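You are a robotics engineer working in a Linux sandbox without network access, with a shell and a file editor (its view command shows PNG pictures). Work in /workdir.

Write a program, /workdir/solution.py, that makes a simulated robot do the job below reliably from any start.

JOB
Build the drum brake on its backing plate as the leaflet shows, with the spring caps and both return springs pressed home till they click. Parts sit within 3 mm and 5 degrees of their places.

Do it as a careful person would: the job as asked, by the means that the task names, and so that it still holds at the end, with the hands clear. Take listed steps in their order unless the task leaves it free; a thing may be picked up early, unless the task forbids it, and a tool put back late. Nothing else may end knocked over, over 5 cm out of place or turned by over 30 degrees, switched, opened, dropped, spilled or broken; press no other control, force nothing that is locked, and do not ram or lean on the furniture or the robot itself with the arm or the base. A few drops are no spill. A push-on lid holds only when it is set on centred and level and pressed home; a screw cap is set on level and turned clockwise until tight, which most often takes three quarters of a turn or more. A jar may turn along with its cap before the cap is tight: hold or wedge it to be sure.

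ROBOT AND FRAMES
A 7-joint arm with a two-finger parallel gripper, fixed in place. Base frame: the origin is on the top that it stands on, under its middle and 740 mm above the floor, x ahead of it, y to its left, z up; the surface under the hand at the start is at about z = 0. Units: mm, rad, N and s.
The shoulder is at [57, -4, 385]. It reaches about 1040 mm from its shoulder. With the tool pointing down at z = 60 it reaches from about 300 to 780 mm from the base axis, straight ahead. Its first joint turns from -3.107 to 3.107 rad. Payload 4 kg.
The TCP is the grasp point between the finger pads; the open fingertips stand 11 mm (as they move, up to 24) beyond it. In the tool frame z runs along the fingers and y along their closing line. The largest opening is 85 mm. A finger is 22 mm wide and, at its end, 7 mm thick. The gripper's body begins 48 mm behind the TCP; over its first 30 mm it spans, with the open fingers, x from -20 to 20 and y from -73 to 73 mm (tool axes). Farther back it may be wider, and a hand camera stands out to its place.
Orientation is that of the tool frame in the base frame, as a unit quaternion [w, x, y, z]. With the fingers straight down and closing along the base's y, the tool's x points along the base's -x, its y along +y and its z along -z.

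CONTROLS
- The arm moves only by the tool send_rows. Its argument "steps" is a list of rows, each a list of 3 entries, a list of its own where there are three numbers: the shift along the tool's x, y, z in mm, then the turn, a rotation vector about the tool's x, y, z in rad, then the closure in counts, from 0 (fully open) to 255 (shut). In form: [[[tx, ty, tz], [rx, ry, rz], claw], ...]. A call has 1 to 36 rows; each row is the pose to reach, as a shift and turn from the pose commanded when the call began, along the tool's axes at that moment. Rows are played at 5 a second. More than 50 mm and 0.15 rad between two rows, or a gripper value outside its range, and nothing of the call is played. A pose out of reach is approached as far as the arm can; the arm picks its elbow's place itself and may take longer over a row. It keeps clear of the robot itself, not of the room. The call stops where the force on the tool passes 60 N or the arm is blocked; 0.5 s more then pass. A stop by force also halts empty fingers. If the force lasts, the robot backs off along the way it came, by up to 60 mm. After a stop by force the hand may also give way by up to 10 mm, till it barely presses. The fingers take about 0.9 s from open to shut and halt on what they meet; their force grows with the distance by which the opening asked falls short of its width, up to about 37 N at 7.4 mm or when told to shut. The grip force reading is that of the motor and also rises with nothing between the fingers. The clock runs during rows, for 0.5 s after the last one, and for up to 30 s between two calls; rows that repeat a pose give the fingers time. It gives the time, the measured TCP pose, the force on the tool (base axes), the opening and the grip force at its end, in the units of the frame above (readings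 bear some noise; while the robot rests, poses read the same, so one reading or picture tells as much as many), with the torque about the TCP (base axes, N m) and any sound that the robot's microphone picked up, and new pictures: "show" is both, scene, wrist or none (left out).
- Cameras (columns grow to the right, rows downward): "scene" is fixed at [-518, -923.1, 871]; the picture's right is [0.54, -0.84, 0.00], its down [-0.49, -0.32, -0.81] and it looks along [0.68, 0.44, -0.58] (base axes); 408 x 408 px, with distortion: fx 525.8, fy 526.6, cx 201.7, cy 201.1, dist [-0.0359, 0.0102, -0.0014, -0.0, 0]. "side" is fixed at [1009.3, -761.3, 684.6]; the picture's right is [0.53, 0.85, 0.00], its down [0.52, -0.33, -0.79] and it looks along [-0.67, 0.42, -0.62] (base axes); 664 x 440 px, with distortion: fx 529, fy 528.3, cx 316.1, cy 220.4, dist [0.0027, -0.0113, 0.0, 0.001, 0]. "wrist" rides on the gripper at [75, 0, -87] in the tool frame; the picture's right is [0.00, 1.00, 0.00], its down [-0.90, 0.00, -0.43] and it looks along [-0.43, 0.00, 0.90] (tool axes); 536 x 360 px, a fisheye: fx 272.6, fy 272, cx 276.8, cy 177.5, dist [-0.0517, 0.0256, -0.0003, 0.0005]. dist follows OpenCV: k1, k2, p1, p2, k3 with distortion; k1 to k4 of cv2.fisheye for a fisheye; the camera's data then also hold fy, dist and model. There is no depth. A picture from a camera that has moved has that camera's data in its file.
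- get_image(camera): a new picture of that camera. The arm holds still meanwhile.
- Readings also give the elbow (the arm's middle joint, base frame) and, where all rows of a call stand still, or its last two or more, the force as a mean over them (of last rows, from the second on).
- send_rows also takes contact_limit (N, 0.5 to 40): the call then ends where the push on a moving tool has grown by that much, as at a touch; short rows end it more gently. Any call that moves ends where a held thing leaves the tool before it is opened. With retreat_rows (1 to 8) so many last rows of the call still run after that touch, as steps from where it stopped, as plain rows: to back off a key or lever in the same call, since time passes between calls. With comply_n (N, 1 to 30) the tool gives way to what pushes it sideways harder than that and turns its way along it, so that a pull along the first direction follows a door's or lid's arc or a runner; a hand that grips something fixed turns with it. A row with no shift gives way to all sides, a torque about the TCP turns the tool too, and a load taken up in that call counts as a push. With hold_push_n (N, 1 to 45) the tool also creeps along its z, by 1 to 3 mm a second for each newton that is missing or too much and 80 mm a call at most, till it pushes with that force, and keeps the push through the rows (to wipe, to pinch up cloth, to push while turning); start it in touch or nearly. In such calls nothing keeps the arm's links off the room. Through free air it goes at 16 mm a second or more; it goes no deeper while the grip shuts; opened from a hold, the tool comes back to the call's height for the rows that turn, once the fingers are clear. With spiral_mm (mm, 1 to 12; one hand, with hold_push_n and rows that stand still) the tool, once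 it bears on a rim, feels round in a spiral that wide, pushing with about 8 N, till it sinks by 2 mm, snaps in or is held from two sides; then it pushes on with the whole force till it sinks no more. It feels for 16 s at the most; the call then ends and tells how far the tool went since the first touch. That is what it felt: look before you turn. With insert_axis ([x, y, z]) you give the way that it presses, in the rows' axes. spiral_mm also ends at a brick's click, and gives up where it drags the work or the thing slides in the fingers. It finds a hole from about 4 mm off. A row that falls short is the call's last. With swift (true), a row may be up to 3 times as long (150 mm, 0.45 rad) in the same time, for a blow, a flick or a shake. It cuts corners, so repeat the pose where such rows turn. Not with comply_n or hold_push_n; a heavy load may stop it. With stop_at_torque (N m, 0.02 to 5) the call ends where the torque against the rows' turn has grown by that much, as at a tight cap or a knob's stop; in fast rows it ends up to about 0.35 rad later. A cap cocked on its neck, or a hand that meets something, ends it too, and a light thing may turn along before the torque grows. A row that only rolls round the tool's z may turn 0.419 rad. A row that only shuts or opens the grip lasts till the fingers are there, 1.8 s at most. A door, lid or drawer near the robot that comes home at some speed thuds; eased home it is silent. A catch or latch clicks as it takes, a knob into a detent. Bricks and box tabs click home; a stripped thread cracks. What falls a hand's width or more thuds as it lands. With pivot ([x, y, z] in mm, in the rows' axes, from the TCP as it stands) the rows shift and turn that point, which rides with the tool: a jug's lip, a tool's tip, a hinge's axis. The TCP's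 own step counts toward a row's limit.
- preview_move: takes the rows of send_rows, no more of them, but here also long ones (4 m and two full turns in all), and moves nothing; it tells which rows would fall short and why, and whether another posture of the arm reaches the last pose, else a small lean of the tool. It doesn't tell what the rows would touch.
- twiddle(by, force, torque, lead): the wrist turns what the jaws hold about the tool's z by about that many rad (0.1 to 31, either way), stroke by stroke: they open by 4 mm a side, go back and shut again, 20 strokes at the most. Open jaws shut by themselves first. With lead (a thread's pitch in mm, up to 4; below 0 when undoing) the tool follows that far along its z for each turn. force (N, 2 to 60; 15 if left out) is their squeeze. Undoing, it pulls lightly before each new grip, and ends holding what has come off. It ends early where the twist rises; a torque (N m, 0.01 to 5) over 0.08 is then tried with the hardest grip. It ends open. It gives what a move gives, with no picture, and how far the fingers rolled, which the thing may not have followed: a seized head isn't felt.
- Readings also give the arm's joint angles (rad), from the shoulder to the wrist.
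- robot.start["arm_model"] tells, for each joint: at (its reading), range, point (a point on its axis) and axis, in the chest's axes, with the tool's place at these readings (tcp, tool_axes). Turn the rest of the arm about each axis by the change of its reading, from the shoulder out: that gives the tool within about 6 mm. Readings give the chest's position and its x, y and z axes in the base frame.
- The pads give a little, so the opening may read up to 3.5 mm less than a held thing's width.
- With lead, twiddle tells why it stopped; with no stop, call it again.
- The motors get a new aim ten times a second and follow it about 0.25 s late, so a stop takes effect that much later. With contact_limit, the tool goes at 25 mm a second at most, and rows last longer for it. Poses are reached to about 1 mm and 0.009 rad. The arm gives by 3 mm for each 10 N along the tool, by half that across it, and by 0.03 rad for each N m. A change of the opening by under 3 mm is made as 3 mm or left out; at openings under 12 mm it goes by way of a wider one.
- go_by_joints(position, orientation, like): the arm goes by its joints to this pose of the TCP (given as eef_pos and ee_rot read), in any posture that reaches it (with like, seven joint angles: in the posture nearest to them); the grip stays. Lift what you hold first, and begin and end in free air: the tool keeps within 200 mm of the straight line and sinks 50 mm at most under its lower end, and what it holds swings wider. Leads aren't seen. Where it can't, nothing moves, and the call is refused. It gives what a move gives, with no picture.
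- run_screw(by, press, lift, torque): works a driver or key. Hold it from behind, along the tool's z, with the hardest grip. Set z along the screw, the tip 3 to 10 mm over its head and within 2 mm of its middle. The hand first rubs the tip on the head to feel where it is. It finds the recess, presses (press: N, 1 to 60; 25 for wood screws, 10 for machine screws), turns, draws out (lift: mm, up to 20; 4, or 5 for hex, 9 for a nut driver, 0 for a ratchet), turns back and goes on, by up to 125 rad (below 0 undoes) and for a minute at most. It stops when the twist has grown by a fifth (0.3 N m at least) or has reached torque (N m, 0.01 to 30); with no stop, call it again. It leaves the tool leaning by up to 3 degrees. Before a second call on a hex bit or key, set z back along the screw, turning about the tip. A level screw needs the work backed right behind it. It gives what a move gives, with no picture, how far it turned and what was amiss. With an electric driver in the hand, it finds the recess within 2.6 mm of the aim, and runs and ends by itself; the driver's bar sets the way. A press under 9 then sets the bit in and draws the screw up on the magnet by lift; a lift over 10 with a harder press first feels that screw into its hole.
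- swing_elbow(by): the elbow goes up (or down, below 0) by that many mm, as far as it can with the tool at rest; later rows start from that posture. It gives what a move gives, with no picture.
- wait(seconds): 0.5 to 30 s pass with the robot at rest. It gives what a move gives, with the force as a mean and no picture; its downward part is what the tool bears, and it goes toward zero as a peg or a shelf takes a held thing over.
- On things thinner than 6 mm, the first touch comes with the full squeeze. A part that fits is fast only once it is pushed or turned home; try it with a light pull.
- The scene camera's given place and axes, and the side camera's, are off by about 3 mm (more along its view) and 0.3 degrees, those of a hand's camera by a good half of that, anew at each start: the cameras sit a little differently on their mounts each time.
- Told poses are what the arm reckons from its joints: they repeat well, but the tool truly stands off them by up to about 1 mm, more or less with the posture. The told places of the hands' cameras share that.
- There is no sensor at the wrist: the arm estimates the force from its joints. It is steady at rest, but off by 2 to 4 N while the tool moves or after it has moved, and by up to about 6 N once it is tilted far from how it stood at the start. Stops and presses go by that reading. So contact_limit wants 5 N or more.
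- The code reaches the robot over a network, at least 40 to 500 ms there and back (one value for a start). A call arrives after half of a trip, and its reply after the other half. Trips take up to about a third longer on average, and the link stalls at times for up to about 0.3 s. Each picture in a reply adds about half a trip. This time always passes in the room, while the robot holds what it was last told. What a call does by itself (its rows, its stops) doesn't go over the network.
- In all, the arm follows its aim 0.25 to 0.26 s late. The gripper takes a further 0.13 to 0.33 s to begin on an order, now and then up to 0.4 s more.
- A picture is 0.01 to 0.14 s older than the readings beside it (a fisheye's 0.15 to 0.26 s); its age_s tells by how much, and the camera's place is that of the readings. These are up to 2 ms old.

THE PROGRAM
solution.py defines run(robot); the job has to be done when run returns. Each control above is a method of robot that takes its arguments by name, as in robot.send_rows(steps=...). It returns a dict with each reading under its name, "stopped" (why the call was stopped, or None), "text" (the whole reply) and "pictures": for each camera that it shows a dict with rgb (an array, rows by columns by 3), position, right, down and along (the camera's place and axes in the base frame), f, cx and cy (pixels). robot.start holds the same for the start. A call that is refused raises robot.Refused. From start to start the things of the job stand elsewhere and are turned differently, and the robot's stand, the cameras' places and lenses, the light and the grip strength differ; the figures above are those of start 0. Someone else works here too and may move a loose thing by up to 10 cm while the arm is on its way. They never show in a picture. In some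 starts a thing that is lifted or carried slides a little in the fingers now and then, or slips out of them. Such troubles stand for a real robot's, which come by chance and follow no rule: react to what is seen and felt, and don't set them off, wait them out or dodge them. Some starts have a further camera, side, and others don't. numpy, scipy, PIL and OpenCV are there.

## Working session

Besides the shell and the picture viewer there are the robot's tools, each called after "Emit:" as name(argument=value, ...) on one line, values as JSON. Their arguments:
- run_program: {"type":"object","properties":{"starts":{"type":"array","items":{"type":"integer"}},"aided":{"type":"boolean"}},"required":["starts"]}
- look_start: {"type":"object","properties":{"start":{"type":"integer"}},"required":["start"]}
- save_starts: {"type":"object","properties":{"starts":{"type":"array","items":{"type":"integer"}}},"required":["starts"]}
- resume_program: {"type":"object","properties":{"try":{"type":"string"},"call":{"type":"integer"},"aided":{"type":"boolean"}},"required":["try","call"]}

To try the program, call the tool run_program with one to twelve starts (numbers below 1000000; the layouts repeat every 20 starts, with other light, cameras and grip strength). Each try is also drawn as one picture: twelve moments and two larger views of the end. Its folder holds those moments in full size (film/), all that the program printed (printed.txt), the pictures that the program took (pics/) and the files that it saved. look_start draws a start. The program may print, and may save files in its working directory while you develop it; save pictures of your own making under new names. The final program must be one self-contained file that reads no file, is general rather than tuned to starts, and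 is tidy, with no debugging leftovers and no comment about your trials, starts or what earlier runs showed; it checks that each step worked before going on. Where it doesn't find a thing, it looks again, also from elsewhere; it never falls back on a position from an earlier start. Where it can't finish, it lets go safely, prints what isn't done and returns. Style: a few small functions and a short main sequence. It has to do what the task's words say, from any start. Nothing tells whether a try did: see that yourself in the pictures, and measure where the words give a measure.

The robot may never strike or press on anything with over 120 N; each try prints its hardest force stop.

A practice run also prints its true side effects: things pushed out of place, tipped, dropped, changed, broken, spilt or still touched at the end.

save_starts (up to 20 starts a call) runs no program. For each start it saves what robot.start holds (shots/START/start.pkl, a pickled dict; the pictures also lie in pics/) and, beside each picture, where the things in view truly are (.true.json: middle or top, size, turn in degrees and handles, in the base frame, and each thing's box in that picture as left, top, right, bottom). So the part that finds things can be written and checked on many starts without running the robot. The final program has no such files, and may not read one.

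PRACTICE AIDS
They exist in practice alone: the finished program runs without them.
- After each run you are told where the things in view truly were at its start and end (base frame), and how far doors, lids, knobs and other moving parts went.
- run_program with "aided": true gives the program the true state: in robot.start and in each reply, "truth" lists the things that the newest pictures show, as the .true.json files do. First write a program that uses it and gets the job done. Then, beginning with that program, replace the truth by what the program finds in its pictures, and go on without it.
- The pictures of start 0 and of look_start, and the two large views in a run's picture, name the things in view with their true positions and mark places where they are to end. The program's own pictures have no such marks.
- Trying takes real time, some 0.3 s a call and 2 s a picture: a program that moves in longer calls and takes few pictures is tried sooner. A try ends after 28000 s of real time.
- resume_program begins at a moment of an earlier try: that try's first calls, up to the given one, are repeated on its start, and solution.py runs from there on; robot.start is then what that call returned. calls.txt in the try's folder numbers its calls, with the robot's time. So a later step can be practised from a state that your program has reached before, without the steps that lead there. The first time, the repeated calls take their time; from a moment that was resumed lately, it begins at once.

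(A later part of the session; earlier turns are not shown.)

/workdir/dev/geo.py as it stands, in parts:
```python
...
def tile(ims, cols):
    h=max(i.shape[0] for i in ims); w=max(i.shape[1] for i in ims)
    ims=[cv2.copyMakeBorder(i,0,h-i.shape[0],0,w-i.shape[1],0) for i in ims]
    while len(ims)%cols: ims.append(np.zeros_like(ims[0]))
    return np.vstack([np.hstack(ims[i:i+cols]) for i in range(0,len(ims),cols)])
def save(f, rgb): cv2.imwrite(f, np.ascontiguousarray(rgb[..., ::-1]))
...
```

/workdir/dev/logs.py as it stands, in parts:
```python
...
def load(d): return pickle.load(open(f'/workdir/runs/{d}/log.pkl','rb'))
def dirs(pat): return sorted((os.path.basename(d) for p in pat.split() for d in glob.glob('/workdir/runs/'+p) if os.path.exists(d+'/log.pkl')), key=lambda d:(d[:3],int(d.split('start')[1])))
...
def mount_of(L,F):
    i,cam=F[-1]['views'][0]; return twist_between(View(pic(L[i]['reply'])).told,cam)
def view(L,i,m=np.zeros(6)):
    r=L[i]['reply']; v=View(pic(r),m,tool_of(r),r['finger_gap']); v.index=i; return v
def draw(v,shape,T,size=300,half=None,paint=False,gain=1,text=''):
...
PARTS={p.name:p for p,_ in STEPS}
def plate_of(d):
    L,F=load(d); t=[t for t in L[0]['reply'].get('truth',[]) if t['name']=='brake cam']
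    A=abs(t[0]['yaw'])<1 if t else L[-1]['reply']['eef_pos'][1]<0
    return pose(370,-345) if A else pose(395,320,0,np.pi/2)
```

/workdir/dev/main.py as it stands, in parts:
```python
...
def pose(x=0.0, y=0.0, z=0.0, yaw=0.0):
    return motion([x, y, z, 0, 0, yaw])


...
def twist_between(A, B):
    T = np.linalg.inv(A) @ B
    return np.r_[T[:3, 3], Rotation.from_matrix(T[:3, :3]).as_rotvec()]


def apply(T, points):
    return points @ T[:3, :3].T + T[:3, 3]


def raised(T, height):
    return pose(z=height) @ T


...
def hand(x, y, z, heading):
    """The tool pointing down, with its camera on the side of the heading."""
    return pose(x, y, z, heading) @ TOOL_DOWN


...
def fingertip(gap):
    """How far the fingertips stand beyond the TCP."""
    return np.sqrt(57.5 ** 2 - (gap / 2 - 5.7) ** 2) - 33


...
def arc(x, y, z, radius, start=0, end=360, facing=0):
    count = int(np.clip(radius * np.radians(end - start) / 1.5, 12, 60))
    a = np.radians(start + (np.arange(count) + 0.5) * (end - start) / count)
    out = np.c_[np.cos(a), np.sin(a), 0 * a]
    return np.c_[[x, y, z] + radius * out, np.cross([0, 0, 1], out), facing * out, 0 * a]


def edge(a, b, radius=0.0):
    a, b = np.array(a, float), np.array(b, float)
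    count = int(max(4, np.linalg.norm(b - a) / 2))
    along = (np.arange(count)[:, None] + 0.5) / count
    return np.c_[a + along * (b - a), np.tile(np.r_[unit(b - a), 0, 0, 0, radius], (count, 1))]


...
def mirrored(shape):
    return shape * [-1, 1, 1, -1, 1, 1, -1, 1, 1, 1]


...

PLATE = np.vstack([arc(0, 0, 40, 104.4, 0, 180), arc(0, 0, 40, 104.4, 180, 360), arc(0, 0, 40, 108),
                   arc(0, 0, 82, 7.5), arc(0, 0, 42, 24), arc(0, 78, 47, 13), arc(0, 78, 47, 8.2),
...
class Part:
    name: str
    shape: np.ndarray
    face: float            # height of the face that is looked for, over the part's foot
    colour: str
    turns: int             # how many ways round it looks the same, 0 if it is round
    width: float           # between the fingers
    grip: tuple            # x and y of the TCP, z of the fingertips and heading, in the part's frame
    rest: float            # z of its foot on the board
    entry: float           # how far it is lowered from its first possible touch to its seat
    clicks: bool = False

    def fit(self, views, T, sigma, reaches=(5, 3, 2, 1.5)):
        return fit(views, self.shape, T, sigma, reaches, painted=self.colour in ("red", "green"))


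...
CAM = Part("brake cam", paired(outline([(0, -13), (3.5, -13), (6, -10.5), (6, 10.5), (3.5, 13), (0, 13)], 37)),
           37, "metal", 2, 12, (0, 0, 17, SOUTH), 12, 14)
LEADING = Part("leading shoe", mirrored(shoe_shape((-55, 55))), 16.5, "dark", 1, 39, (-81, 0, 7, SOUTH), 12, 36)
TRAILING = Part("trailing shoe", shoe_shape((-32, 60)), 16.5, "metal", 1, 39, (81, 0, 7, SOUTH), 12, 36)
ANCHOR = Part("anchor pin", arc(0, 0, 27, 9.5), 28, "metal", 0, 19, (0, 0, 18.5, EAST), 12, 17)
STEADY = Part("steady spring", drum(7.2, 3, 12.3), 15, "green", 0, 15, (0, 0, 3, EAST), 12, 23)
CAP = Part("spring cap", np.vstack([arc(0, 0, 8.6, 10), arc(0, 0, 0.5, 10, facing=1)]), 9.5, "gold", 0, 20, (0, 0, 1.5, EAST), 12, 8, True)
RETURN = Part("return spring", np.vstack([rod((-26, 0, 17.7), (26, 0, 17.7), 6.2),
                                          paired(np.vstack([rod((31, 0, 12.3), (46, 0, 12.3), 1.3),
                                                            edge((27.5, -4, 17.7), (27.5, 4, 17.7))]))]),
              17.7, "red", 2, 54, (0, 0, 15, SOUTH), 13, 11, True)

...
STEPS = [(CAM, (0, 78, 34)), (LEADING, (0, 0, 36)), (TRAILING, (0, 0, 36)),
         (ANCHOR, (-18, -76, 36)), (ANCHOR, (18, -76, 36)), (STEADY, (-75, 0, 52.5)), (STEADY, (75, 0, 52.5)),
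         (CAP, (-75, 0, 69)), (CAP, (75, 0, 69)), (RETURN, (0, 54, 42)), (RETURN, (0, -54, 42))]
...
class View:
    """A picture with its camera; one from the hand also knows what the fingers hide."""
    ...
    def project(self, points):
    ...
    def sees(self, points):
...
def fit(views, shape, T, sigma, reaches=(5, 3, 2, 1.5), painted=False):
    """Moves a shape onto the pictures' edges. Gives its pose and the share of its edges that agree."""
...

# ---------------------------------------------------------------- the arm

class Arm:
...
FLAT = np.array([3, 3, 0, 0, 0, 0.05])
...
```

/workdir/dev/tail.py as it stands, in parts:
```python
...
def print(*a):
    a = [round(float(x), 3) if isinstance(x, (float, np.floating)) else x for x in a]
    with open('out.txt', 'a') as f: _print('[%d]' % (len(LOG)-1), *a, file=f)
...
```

```bash
cd /workdir; python - <<'EOF'
import sys; sys.path.insert(0,'dev')
from logs import *
ims=[]
for d in dirs('007* 008*'):
    L,F=load(d); m=mount_of(L,F); P=plate_of(d)
    idx=[i for i,e in enumerate(L) if e['reply'].get('pictures') and any('find_plate' in w for w in e['where'])]
    vs=[view(L,i,m) for i in idx]
    def col(v,x,y,z,r=3):
        g=np.mgrid[-r:r+.1,-r:r+.1].reshape(2,-1).T; u=v.project(apply(P,np.c_[g+[x,y],z+0*g[:,0]])).astype(np.float32)
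        return cv2.remap(v.picture['rgb'],u[None],None,1)[0].astype(float).mean(0)+4
    w=col(vs[2],0,-45,34,12); 
    f=lambda c:'%3d %4.2f %5.2f|'%(c[1],np.log(c[0]/c[1]*w[1]/w[0]),np.log(c[1]/c[2]*w[2]/w[1]))
    l,r=vs[4],vs[5]
    print(d[9:].ljust(2),w.round(),f(col(l,-160,-10,12,15)),f(col(l,-280,28,22)),f(col(l,-332,28,22)),f(col(l,-213,10,28)),f(col(r,213,10,28)),f(col(r,280,25,40)),f(col(r,305,85,49)),f(col(l,-305,-77,31)),f(col(l,-275,85,27,1)),f(col(l,-310,-29,24,1)))
    if d[9:] in ('0','3','5','10'): ims+=[vs[0].picture['rgb'],l.picture['rgb'],r.picture['rgb']]
geo.save('pics/a1.png',geo.tile(ims,3))
print('board cap cap lead trail pin cam red green post')
EOF
```

```text
0  [137. 133. 123.] 134 0.11  0.20| 124 0.18  0.70|  97 0.20  0.72|  50 0.12 -0.01| 205 -0.04 -0.04| 168 -0.01 -0.01| 193 -0.02 -0.02|  76 0.74  0.07| 107 -0.30  0.26| 124 0.20  0.33|
1  [140. 134. 120.] 131 0.11  0.20| 132 0.17  0.69| 105 0.20  0.72|  52 0.10 -0.04| 225 -0.05 -0.07| 180 -0.03 -0.05| 199 -0.04 -0.06|  72 0.74  0.07| 105 -0.28  0.23| 130 0.18  0.31|
2  [133. 127. 120.] 138 0.12  0.21| 128 0.19  0.66|  98 0.19  0.69|  50 0.13 -0.05| 205 -0.04 -0.05| 167 -0.02 -0.04| 195 -0.02 -0.04|  81 0.71  0.04| 103 -0.25  0.21| 136 0.19  0.32|
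3  [141. 139. 137.] 175 0.10  0.17| 207 0.13  0.59| 135 0.17  0.68| 107 0.03 -0.04| 251 -0.03 -0.04| 252 -0.03 -0.04| 251 -0.03 -0.04|  88 0.78  0.07| 120 -0.27  0.20| 162 0.18  0.30|
4  [182. 166. 156.] 149 0.10  0.19| 129 0.18  0.68| 102 0.19  0.69|  56 0.11 -0.02| 234 -0.06 -0.06| 206 -0.03 -0.04| 258 -0.09 -0.06| 101 0.63  0.04| 121 -0.25  0.22| 137 0.20  0.30|
5  [176. 177. 175.] 198 0.10  0.17| 234 0.10  0.59| 155 0.17  0.67| 122 0.03 -0.03| 258 0.01 -0.01| 258 0.00 -0.01| 258 -0.01 -0.01|  99 0.77  0.07| 154 -0.24  0.23| 195 0.17  0.29|
6  [179. 188. 190.] 167 0.11  0.17| 158 0.17  0.67| 114 0.20  0.68|  75 0.06 -0.02| 257 0.05  0.01| 258 0.05  0.01| 257 0.05  0.01|  93 0.69  0.05|  95 -0.25  0.20| 154 0.20  0.31|
7  [159. 155. 151.] 190 0.10  0.17| 226 0.10  0.56| 150 0.17  0.67| 117 0.03 -0.03| 237 -0.02 -0.04| 237 -0.03 -0.04| 238 -0.03 -0.04|  99 0.75  0.07| 139 -0.24  0.20| 168 0.19  0.29|
8  [144. 137. 129.] 122 0.11  0.21| 111 0.17  0.67|  88 0.20  0.71|  43 0.12 -0.04| 190 -0.05 -0.06| 150 -0.04 -0.05| 171 -0.05 -0.05|  71 0.79  0.07|  88 -0.26  0.26| 127 0.19  0.33|
10 [167. 161. 158.] 164 0.11  0.17| 184 0.16  0.63| 133 0.17  0.68|  94 0.04 -0.03| 244 -0.02 -0.03| 242 -0.02 -0.03| 241 -0.02 -0.03|  85 0.74  0.06| 131 -0.27  0.20| 160 0.19  0.30|
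11 [165. 165. 161.] 167 0.10  0.17| 197 0.16  0.64| 134 0.18  0.68|  99 0.05 -0.02| 247 -0.00 -0.01| 246 -0.00 -0.01| 245 0.00 -0.01|  90 0.74  0.06|  95 -0.28  0.24| 163 0.18  0.29|
12 [162. 161. 154.] 153 0.11  0.20| 164 0.16  0.66| 111 0.20  0.69|  82 0.04 -0.03| 258 -0.01 -0.04| 258 -0.01 -0.04| 258 -0.01 -0.04|  78 0.79  0.08|  93 -0.34  0.27| 149 0.18  0.32|
board cap cap lead trail pin cam red green post
```

View /workdir/pics/a1.png

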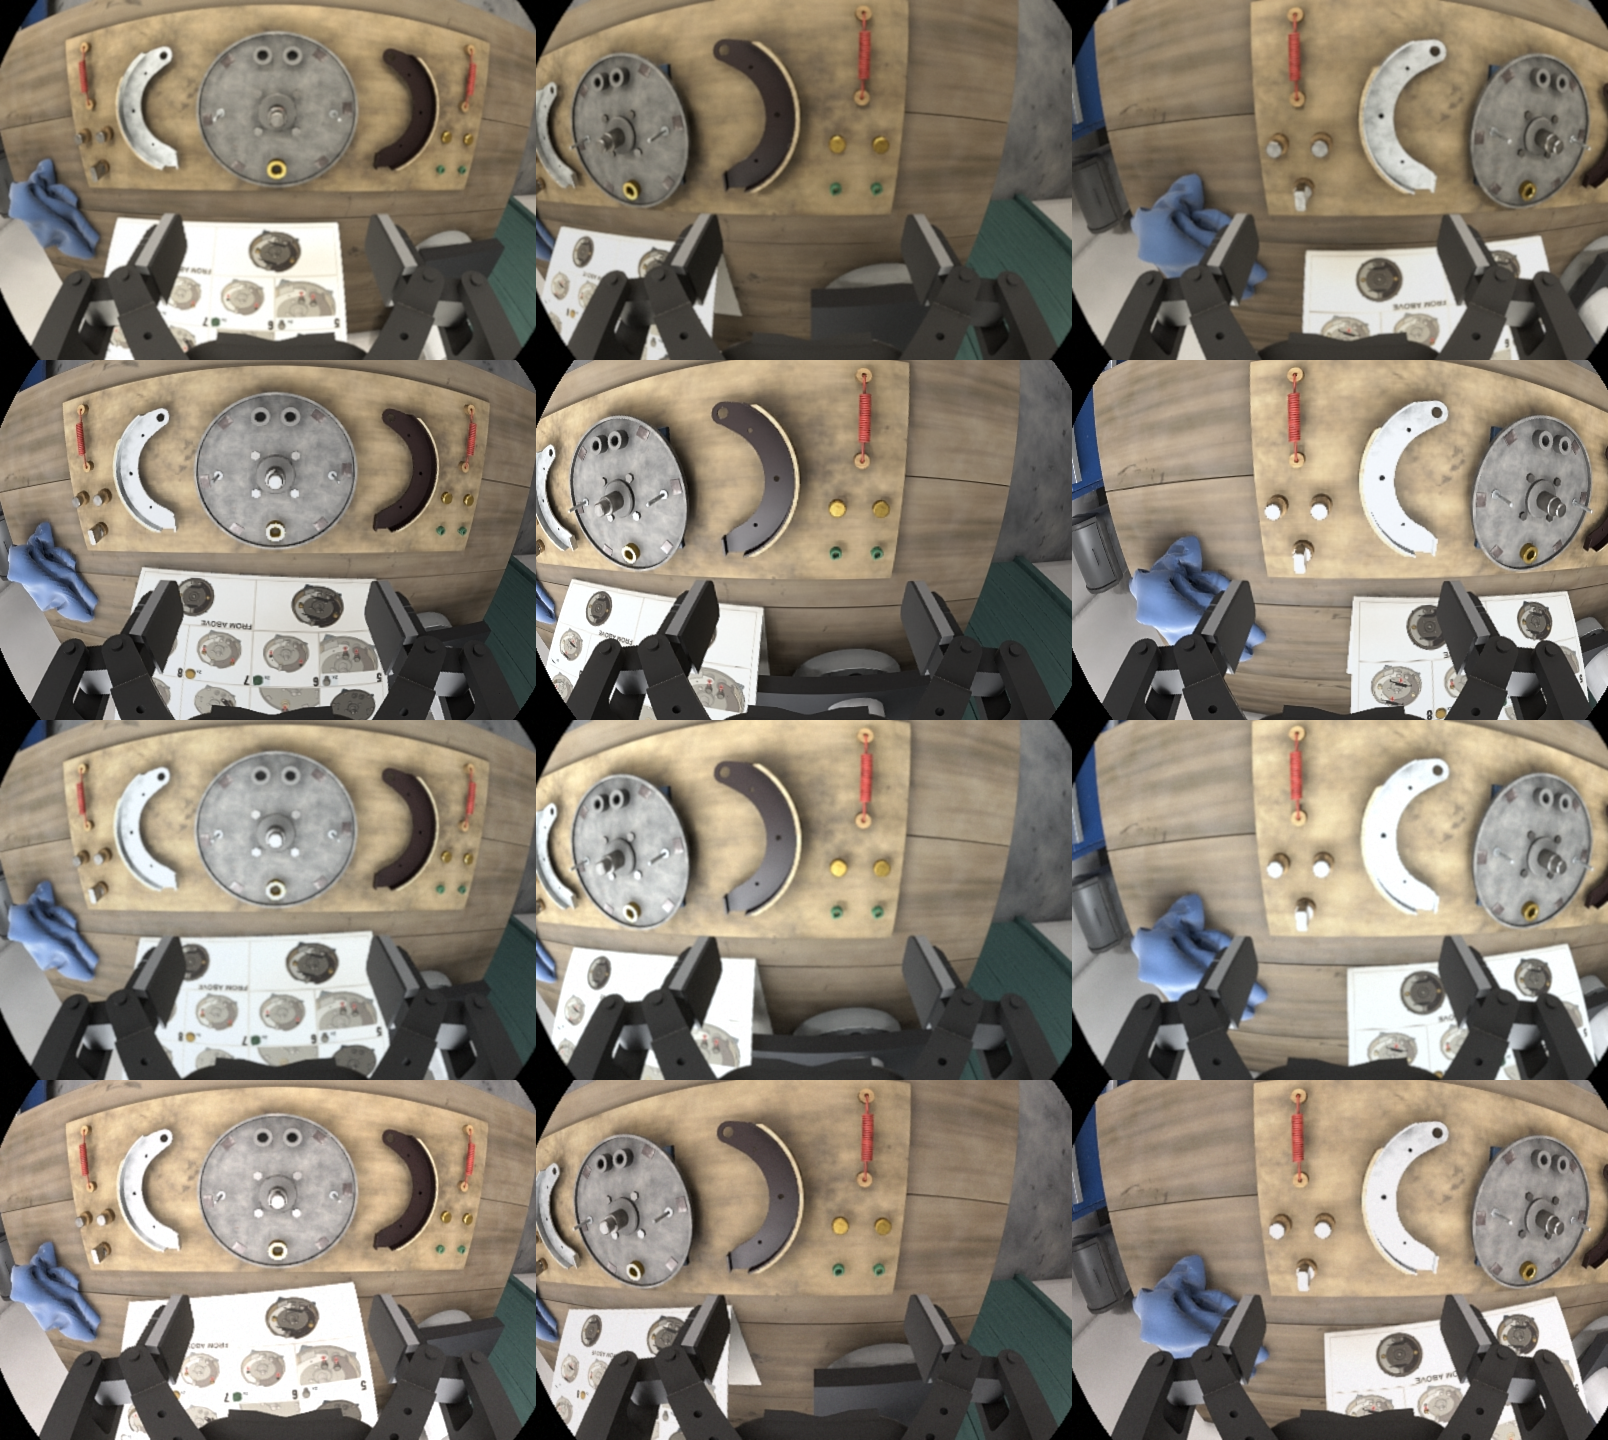

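```bash
cd /workdir; python - <<'EOF'
s=open('dev/main.py').read()
def rep(a,b,n=1):
    global s
    assert s.count(a)>=1,a
    s=s.replace(a,b)
rep('''# ---------------------------------------------------------------- the arm
''','''def ramp(value, low, high):
    return np.clip((value - low) / (high - low), 0, 1)


def likeness(rgb, seen, colour):
    """How much each pixel is of a colour, judged against the wood in the same picture."""
    light = np.log(rgb + 6.0)
    warmth = light[..., 0] - light[..., 2]
    low, high = np.percentile(warmth[seen], [65, 90])
    r, g, b = np.moveaxis(light - np.median(light[seen & (warmth >= low) & (warmth <= high)], 0), -1, 0)
    grey = ramp(b - r, 0.07, 0.2) * ramp(b - g, 0.02, 0.1) * ramp(b - r, 0.7, 0.5)
    return {"grey": grey, "steel": grey * ramp(g, -0.6, -0.3), "dark": grey * ramp(g, -0.1, -0.35),
            "gold": ramp(g - b, 0.17, 0.35) * ramp(r - g, 0.35, 0.2), "red": ramp(r - g, 0.2, 0.45),
            "green": ramp(g - r, 0.13, 0.27) * ramp(g - b, -0.2, -0.1)}[colour]


def stencil(face, yaw, cell):
    """A kernel that takes the mean inside a polygon less the mean around it."""
    half = int(np.linalg.norm(face[:, :2], axis=1).max() / cell) + 8
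    inside = np.zeros((2 * half + 1,) * 2, np.float32)
    cv2.fillPoly(inside, [np.round(16 * (apply(pose(yaw=yaw), face)[:, :2] / cell + half)).astype(np.int32)], 1, shift=4)
    around = cv2.dilate(inside, np.ones((3, 3)), iterations=5) - cv2.dilate(inside, np.ones((3, 3)))
    return inside / inside.sum() - around / around.sum()


def search(views, frame, box, face, colour, turns=0, cell=1.5, count=6):
    """The likeliest places of a level face of one colour in a box of a frame, each with its contrast."""
    xs, ys = np.arange(*box[0], cell), np.arange(*box[1], cell)
    grid = apply(frame, np.stack(np.broadcast_arrays(xs, ys[:, None], face[0, 2]), -1))
    total, weights = np.zeros(grid.shape[:2]), 1e-20
    for view in views:
        seen = view.sees(grid)
        if seen.any():
            rgb = cv2.remap(view.picture["rgb"], view.project(grid).astype(np.float32), None, cv2.INTER_LINEAR)
            weight = seen / np.linalg.norm(grid - view.camera[:3, 3], axis=-1) ** 4
            total, weights = total + weight * likeness(rgb, seen, colour), weights + weight
    yaws = np.arange(0, 2 * np.pi / turns, min(0.2, 4 * cell / abs(face[:, :2]).max())) if turns else [0.0]
    scores = np.stack([cv2.filter2D((total / weights).astype(np.float32), -1, stencil(face, yaw, cell)) for yaw in yaws])
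    best, places = scores.max(0), []
    for _ in range(count):
        row, column = np.unravel_index(best.argmax(), best.shape)
        places.append((frame @ pose(xs[column], ys[row], 0, yaws[scores[:, row, column].argmax()]), best[row, column]))
        cv2.circle(best, (int(column), int(row)), 12, -1, -1)
    return places


# ---------------------------------------------------------------- the arm
''')
rep('''PLATE = np.vstack''','''def disc(radius, z):
    return arc(0, 0, z, radius)[:, :3]


def slab(x, y, z):
    return np.array([(-x, -y, z), (x, -y, z), (x, y, z), (-x, y, z)])


SHOE_FACE = np.vstack([arc(0, 0, 16.5, 62, 55, -55), arc(18, -76, 16.5, 13, 110, 280), arc(0, 0, 16.5, 93, -65, 73),
                       edge((10, 90, 16.5), (10, 64, 16.5))])[:, :3]
PLATE = np.vstack''')
rep("radius * np.radians(end - start) / 1.5","radius * np.radians(abs(end - start)) / 1.5")
rep("face: float            # height of the face that is looked for, over the part's foot","face: np.ndarray       # the polygon that is looked for from above")
rep('37, "metal", 2','slab(6, 13, 37), "steel", 2')
rep('16.5, "dark"','SHOE_FACE * [-1, 1, 1], "dark"')
rep('16.5, "metal"','SHOE_FACE, "steel"')
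rep('28, "metal"','disc(9, 28), "steel"')
rep('15, "green"','disc(7, 10), "green"')
rep('9.5, "gold"','disc(9.5, 8), "gold"')
rep('17.7, "red"','slab(27, 6, 17.7), "red"')
open('dev/main.py','w').write(s)
EOF
cat > dev/t2.py <<'EOF'
from logs import *
import time
RIM=np.vstack([arc(0,0,40,108)])
for i in range(20):
    s=pickle.load(open(f'shots/{i}/start.pkl','rb')); out=''
    P=np.array([370,-345]) if s['pictures']['side']['position'][1]<0 else np.array([395,320])
    for cams in (['scene'],['side'],['scene','side']):
        vs=[View(s['pictures'][c]) for c in cams]; t=time.time()
        c=search(vs,np.eye(4),((-300,900),(-850,850)),disc(106,36),'grey',cell=4,count=4)
        out+=' | '+' '.join('%3d:%.2f'%(min(999,np.linalg.norm(T[:2,3]-P)),q) for T,q in c[:3])
    print(i,out,round(time.time()-t,2))
EOF
python dev/t2.py
cat > dev/t3.py <<'EOF'
from logs import *
import time
NOM={'brake cam':[(305,85)],'leading shoe':[(-138,-10)],'trailing shoe':[(138,-10)],'anchor pin':[(280,25),(332,25)],'steady spring':[(-280,85),(-332,85)],'spring cap':[(-280,28),(-332,28)],'return spring':[(-305,-77),(305,-77)]}
for d in dirs('007* 008*'):
    L,F=load(d); m=mount_of(L,F); P=plate_of(d)
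    idx=[i for i,e in enumerate(L) if e['reply'].get('pictures') and any('find_plate' in w for w in e['where'])]
    vs=[view(L,idx[k],m) for k in (0,4,5)]; out=d[9:].ljust(2); t=time.time()
    for n,p in PARTS.items():
        c=search(vs,raised(P,p.rest),((-470,470),(-220,140)),p.face,p.colour,p.turns,count=5); good=[];bad=[]
        for T,q in c:
            S,f=p.fit(vs,T,FLAT); e=min(np.linalg.norm(apply(np.linalg.inv(P),S[:3,3])[:2]-x) for x in NOM[n])
            (good if e<3 else bad).append((q,f))
        b=max(bad,key=lambda x:x[0]*x[1]); g=min(good,key=lambda x:x[0]*x[1]) if len(good)>=len(NOM[n]) else (0,0)
        out+='|%2d*%2d %2d*%2d'%tuple(100*x for x in g+b)
    print(out,round(time.time()-t,1))
EOF
python dev/t3.py
```

```text
0  |  12:0.87 449:0.46 281:0.44 |   2:0.83 450:0.51 354:0.41 |   3:0.82  45:0.39 450:0.39 0.11
1  |   3:0.73 443:0.54 380:0.46 |   2:0.91 353:0.41  47:0.40 |   3:0.80 708:0.45  47:0.42 0.14
2  |   2:0.91 354:0.55  50:0.43 |   3:0.80 502:0.42 457:0.39 |   2:0.85  51:0.38  49:0.37 0.14
3  |  21:0.65 412:0.58 380:0.51 |   5:0.92 370:0.41  53:0.41 |   2:0.74 404:0.38  49:0.36 0.12
4  | 413:0.55 354:0.50 381:0.46 | 467:0.45 383:0.42   2:0.32 | 475:0.36 999:0.36 556:0.32 0.14
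5  |  15:0.64 551:0.42  32:0.40 |   5:0.61 338:0.46 298:0.41 |   6:0.59 443:0.37  43:0.34 0.15
6  |  19:0.68 483:0.46  31:0.40 |   6:0.83 405:0.43  46:0.40 |  11:0.68  37:0.36  46:0.35 0.15
7  |  23:0.69 474:0.44  25:0.41 |   5:0.77 386:0.40  53:0.37 |   2:0.65 737:0.36 479:0.33 0.13
8  |   2:0.78  47:0.43 489:0.41 |   3:0.81 326:0.40 332:0.37 |   2:0.80 370:0.38 678:0.37 0.13
9  |   9:0.88 314:0.58 394:0.49 |   2:0.77 453:0.49 362:0.42 |   3:0.79 453:0.39  45:0.39 0.12
10  |  11:0.91 493:0.48  39:0.41 |   3:0.87 465:0.47 508:0.45 |   7:0.88  41:0.40  44:0.38 0.11
11  | 466:0.43 382:0.41   6:0.40 |   3:0.63 358:0.41 467:0.39 |   3:0.56 398:0.45 412:0.33 0.13
12  |  12:0.83 321:0.57 395:0.55 |   5:0.65 361:0.41 453:0.40 |   3:0.72 719:0.56 594:0.53 0.13
13  |   2:0.61  47:0.49 256:0.45 |   6:0.94  44:0.42 315:0.41 |   6:0.86  53:0.42  44:0.39 0.11
14  | 380:0.38  33:0.38 395:0.36 |   6:0.56 376:0.42 461:0.40 |   6:0.49 376:0.38 706:0.30 0.12
15  |   2:0.83 413:0.46 332:0.44 |   6:0.69 350:0.41 342:0.36 |   2:0.76 999:0.38  49:0.36 0.12
16  |  13:0.84  61:0.40  57:0.38 |   3:0.84  45:0.41  48:0.40 |   5:0.81  53:0.43 487:0.38 0.12
17  |   6:0.85 338:0.55 388:0.41 |   6:0.73 450:0.56 357:0.42 |   2:0.77 439:0.45 999:0.38 0.13
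18  |   3:0.90 369:0.56  44:0.42 |   3:0.55 432:0.42 346:0.32 |   3:0.81  44:0.39  47:0.36 0.11
19  |  10:0.62 461:0.49 360:0.48 |   6:0.75 365:0.41 450:0.41 |   3:0.65 603:0.39 515:0.36 0.11
0 |87*92 59*63|68*74 23*18|76*71 38*25|91*70 48*51|92*63  0* 0|87*61 22*30|80*95 55*56 9.7
1 |89*96 73*61|71*74 25*25|73*71 38*23|93*78 62*57|93*68  0* 5|89*76 21*30|79*96 54*60 7.9
2 |88*94 70*51|70*81 23*25|75*64 32*28|91*75 66*41|90*77  0*19|88*72 22*31|78*94 54*54 8.2
3 |87*97 62*69|59*76 24*36|74*84 40*18|92*75 53*55|91*67  0* 6|89*75 11*38|82*96 58*57 6.8
4 |84*89 76*51|56*77 26*32|75*79 38*28|86*70 69*57|89*77 18*27|87*56 25*36|71*96 55*63 7.7
5 |87*89 63*64|61*78 22*37|70*66 33*20|93*73 52*44|90*61  0* 0|85*65 19*36|79*92 53*55 7.0
6 |87*80 71*43|59*75 28*29|75*82 32*28|90*83 68*64|86*71  1* 7|91*77 16*32|78*96 55*61 8.0
7 |89*79 70*40|57*81 24*24|72*73 32*21|94*67 65*41|88*60  0* 0|85*76 19*28|81*95 53*55 8.6
8 |87*91 55*69|70*79 25*22|77*77 37*24|91*69 66*37|88*84  0* 3|88*73 21*30|80*95 57*59 9.4
10|88*98 72*51|65*81 21*27|76*78 39*19|94*71 64*40|92*68  0*10|91*77 18*22|82*94 53*59 8.2
11|86*97 72*37|63*81 25*22|77*76 32*26|90*78 64*36|92*65  0* 0|90*61 19*27|82*95 53*58 6.7
12|86*99 69*47|71*76 26*25|77*80 37*23|91*58 61*42|94*76  0* 0|90*71 17*27|80*97 57*57 6.3
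```

```bash
cd /workdir; sed -i 's/warmth\[seen\], \[65, 90\]/warmth[seen], [85, 97]/' dev/main.py; python dev/t2.py | cut -c1-95; python dev/t3.py | head -6
```

```text
0  |  14:0.86 274:0.50 449:0.47 |   3:0.91 445:0.52 357:0.46 |   3:0.88 357:0.43  45:0.42 0.09
1  |   2:0.63 440:0.51 380:0.49 |   3:0.94  44:0.44  47:0.41 |   2:0.76  51:0.42  47:0.38 0.09
2  |   2:0.90 354:0.53  50:0.42 |   3:0.88  44:0.44 284:0.43 |   3:0.88  45:0.43  48:0.42 0.09
3  |  10:0.62 396:0.57 418:0.54 |   5:0.96 290:0.42  53:0.42 |   2:0.76  49:0.38 401:0.38 0.09
4  |  28:0.58 352:0.56 410:0.56 |   6:0.93  42:0.45  50:0.42 |   2:0.71  48:0.39  46:0.36 0.09
5  |  10:0.57 247:0.48  39:0.46 |   2:0.87 308:0.48  47:0.46 |   2:0.69  47:0.43 438:0.38 0.09
6  |  12:0.67  39:0.46 481:0.46 |   6:0.93 290:0.47  41:0.44 |   7:0.70  43:0.43  41:0.39 0.09
7  |  18:0.68  31:0.47 553:0.39 |   5:0.94 263:0.46  53:0.42 |   2:0.76 670:0.39  49:0.39 0.1
8  |   5:0.69  48:0.44 241:0.41 |   3:0.93  44:0.43 301:0.41 |   3:0.86  45:0.43  48:0.41 0.1
9  |  12:0.88 314:0.58 391:0.46 |   2:0.91 318:0.51 450:0.43 |   3:0.84 320:0.45  45:0.41 0.09
10  |  11:0.97 484:0.46  39:0.42 |   3:0.92 462:0.55  44:0.42 |   7:0.92  41:0.41  46:0.39 0.1
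11  |   9:0.55  53:0.48 456:0.45 |   6:0.92  41:0.44 319:0.43 |   6:0.79 394:0.45  50:0.43 0.1
12  |   9:0.75 321:0.56 395:0.54 |   2:0.95  47:0.43 356:0.41 |   3:0.82 594:0.48  45:0.42 0.1
13  |  11:0.58 254:0.50  58:0.42 |   6:0.94  41:0.43 325:0.42 |   6:0.84  53:0.42 325:0.39 0.1
14  |  23:0.54 483:0.49 373:0.43 |   2:0.92  47:0.41  50:0.41 |   2:0.81  50:0.39 374:0.39 0.11
15  |   6:0.84 240:0.45  44:0.44 |   3:0.94 337:0.45  47:0.45 |   2:0.89  47:0.41  50:0.40 0.1
16  |  10:0.80  59:0.43  57:0.39 |   3:0.84  47:0.45  44:0.40 |   7:0.77  55:0.43  53:0.38 0.11
17  |   3:0.93 338:0.56  47:0.44 |   3:0.93 447:0.54 334:0.51 |   3:0.91 328:0.46  45:0.43 0.1
18  |   6:0.92 369:0.56  41:0.43 |   3:0.88 338:0.48  44:0.43 |   3:0.90  44:0.42  47:0.39 0.1
19  |  14:0.79 360:0.47 428:0.46 |   6:0.90  41:0.46  51:0.42 |   3:0.79  45:0.42  45:0.38 0.11
0 |87*92 55*63|71*74 27*18|74*71 39*25|94*70 47*51|92*63  0* 0|85*61 21*30|80*95 55*56 6.7
1 |89*96 69*61|75*74 25*25|71*71 39*23|95*78 60*57|93*68  0*14|85*76 20*30|79*96 54*60 6.5
2 |87*94 63*51|76*81 25*25|71*64 36*23|91*75 65*41|91*77  0*16|84*72 21*31|78*94 54*54 6.2
3 |84*97 58*46|60*76 32*33|67*84 35*23|91*75 49*55|91*67  0* 6|85*75 16*37|82*96 57*57 6.1
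4 |77*89 68*51|64*77 30*33|72*79 39*28|88*70 63*60|91*77 23*27|86*53 24*38|69*96 54*63 6.4
5 |84*89 60*64|62*78 30*37|62*66 32*20|96*73 51*44|91*61  0* 0|81*65 19*36|78*92 52*55 6.3
```

```bash
cd /workdir; cat > dev/t4.py <<'EOF'
from logs import *
HUB=np.vstack([arc(0,0,82,7.5),arc(0,0,42,24)])
HALF=np.vstack([arc(0,0,40,104.4,-90,90),arc(0,0,40,108,-90,90),arc(18,-76,49.5,11.8),arc(18,-76,48.3,6.3),arc(75,0,36.3,5.6)])
def lifted(s,z): s=s.copy(); s[:,2]+=z; return s
def marks(k): return np.vstack([HUB, lifted(LEADING.shape,36) if k>1 else mirrored(HALF), lifted(TRAILING.shape,36) if k>2 else HALF])
res={}
for d in dirs('007* 008*'):
    L,F=load(d); m=mount_of(L,F)
    fs=[f for f in F if f['where']=='place' and len(f['shape'])==len(PLATE)]; P=fs[0]['T0']; out=[]
    for k,f in enumerate(fs):
        v=view(L,f['views'][0][0],m); S,q=fit([v],marks(k),P,FLAT,(3,2,1.5)); t=twist_between(P,S); out.append([t[0],t[1],t[5]*80,q])
    res[d]=np.array(out)
A=np.array(list(res.values())); print('mean\n',A.mean(0).T); print('std\n',A.std(0).T); print('minq',A[:,:,3].min(0))
for d in ('008_start6','008_start11'): print(d); print(res[d].T[:3])
# in hand
ims=[]
for d in dirs('007* 008*'):
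    L,F=load(d); m=mount_of(L,F); fs=[f for f in F if f['where']=='place' and len(f['shape'])==len(PLATE)]; out=d[9:].ljust(2)
    for (part,spot),f in zip(STEPS,fs):
        v=view(L,f['views'][0][0],m); x,y,z,h=part.grip
        held=np.linalg.inv(hand(x,y,z+fingertip(part.width),h)); T=v.tool@held
        if abs(v.tool[2,2])<.998: continue
        sig={1:[.5,2,3,.05,.02,.02],2:[.3,1,3,.05 if part is RETURN else 0,0,0],0:[.7,.3,3,0,0,0]}[part.turns]
        S,q=max((part.fit([v],raised(T,-s),np.array(sig)) for s in (0,4,8)),key=lambda r:r[1]); t=twist_between(T,S)
        out+='|%4.1f %4.1f %4.1f %2d'%(*t[:3],q*100) if spot[0]>=0 and part is not TRAILING else ''
        if d[9:] in('11','3','5') and spot[0]>=0 and part is not TRAILING: ims.append(draw(v,part.shape,S,260,gain=1.5,text=d[9:]))
    print(out)
geo.save('pics/a1.png',geo.tile(ims,6))
EOF
python dev/t4.py
```

```text
mean
 [[-0.22  0.02 -0.15  0.35  0.34  0.34  0.3   0.39  0.22  0.05  0.36]
 [ 0.03 -0.04  0.21 -0.3  -0.19 -0.3  -0.12 -0.28 -0.13 -0.04 -0.43]
 [ 0.1  -0.09  0.05  0.19 -0.13 -0.09 -0.42 -0.06 -0.33 -0.27  0.03]
 [ 0.82  0.53  0.47  0.64  0.6   0.57  0.37  0.55  0.33  0.62  0.49]]
std
 [[0.38 0.22 0.26 0.25 0.33 0.3  0.5  0.47 0.38 0.31 0.38]
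 [0.22 0.38 0.4  0.37 0.47 0.32 0.33 0.35 0.21 0.3  0.34]
 [0.1  0.15 0.36 0.22 0.27 0.22 0.4  0.22 0.4  0.27 0.22]
 [0.07 0.05 0.07 0.06 0.06 0.08 0.04 0.08 0.04 0.16 0.07]]
minq [0.66 0.44 0.35 0.55 0.49 0.39 0.3  0.4  0.28 0.36 0.34]
008_start6
[[-0.19  0.49 -0.57  0.16 -0.1  -0.11  0.12 -0.27 -0.14  0.21  0.53]
 [-0.08 -1.    0.13 -0.23 -0.4  -0.17 -0.37  0.35 -0.28  0.2   0.06]
 [ 0.26  0.12  0.12  0.22  0.13  0.01 -0.53 -0.   -0.   -0.36 -0.02]]
008_start11
[[-0.27  0.09  0.13  0.7   0.52  0.37  0.61  0.12  0.24  0.26  0.51]
 [ 0.17  0.19  1.2  -0.39 -0.25 -0.17 -0.05 -0.38  0.13  0.19 -0.34]
 [ 0.1   0.05  0.38  0.34 -0.27 -0.04 -0.75 -0.14 -0.54 -0.57 -0.23]]
0 |-0.7 -2.2  2.5 100|-1.7 -0.8 -0.6 73| 0.4 -0.8  0.3 62|-1.0 -1.2 -1.5 75|-0.8 -0.5 -0.7 81|-0.4 -0.3 -1.9 80
1 | 0.2  0.7  0.2 96|-0.7  0.6 -1.3 76|-0.3 -0.0  0.6 77|-0.8 -0.8 -1.4 68| 0.3  0.2  0.0 83| 0.3  1.7 -3.8 79
2 | 0.1 -2.3  2.4 96|-1.4 -0.4 -1.1 68|-0.5 -0.2 -1.1 78|-0.9 -0.7 -0.5 51|-0.0 -0.5 -0.3 80| 0.2  1.5 -3.2 70
3 |-0.6 -0.9 -0.0 94|-1.3 -0.5 -0.1 80|-0.1 -1.0  0.3 87| 0.1 -0.9 -1.6 72|-0.2 -0.7 -0.2 87|-0.1  1.2 -4.1 86
4 |-0.5 -1.3  1.1 94|-1.1  0.4 -1.0 76|-0.4 -0.3 -0.5 68|-0.1 -0.7 -0.6 69| 0.1 -0.5 -0.1 77| 0.0  1.0 -2.0 72
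5 | 0.0 -2.8  3.5 96|-0.9  0.4  0.5 72|-0.0  0.1  0.8 68| 0.0 -0.9 -1.9 79|-0.2 -0.3 -1.1 81| 0.0  1.6 -3.1 87
6 | 0.5 -2.4  2.1 94|-0.8  0.1 -0.2 79|-0.2  0.3 -10.3 67|-0.6 -0.8 -1.6 66|-0.7 -0.1 -1.0 85| 0.1  1.6 -1.7 85
7 |-0.7 -2.4  1.5 88|-1.3  0.5 -0.5 74|-0.7 -0.6  0.1 75|-0.3 -1.0 -3.7 78|-0.3 -0.6 -1.1 92|-0.2  1.7 -3.7 81
8 |-0.6 -0.2  0.5 87|-1.1 -1.2 -0.4 80|-2.1 -0.8 -0.3 73|-0.5 -1.0 -1.7 71|-0.1 -0.2 -0.2 83|-0.1  0.8 -2.5 82
10| 0.1  0.7 -1.0 90|-1.0  0.2 -0.8 79|-0.2  0.2 -0.2 72|-0.6 -0.9 -0.8 64|-0.3 -0.3 -0.8 89| 0.2  1.8 -4.7 84
11|-0.1 -0.6 -1.0 100|-0.9  2.2 -3.6 76| 0.1 -0.1 -0.6 65|-0.2 -0.7 -1.9 62|-0.5 -0.3 -0.5 77| 0.3  1.8 -1.9 66
12| 0.1 -0.6  0.8 100|-1.1 -0.1 -0.6 79|-0.4 -0.1 -0.1 74|-1.2 -0.7 -1.2 75|-0.7 -0.1 -0.7 81| 0.0  1.4 -4.4 85
```

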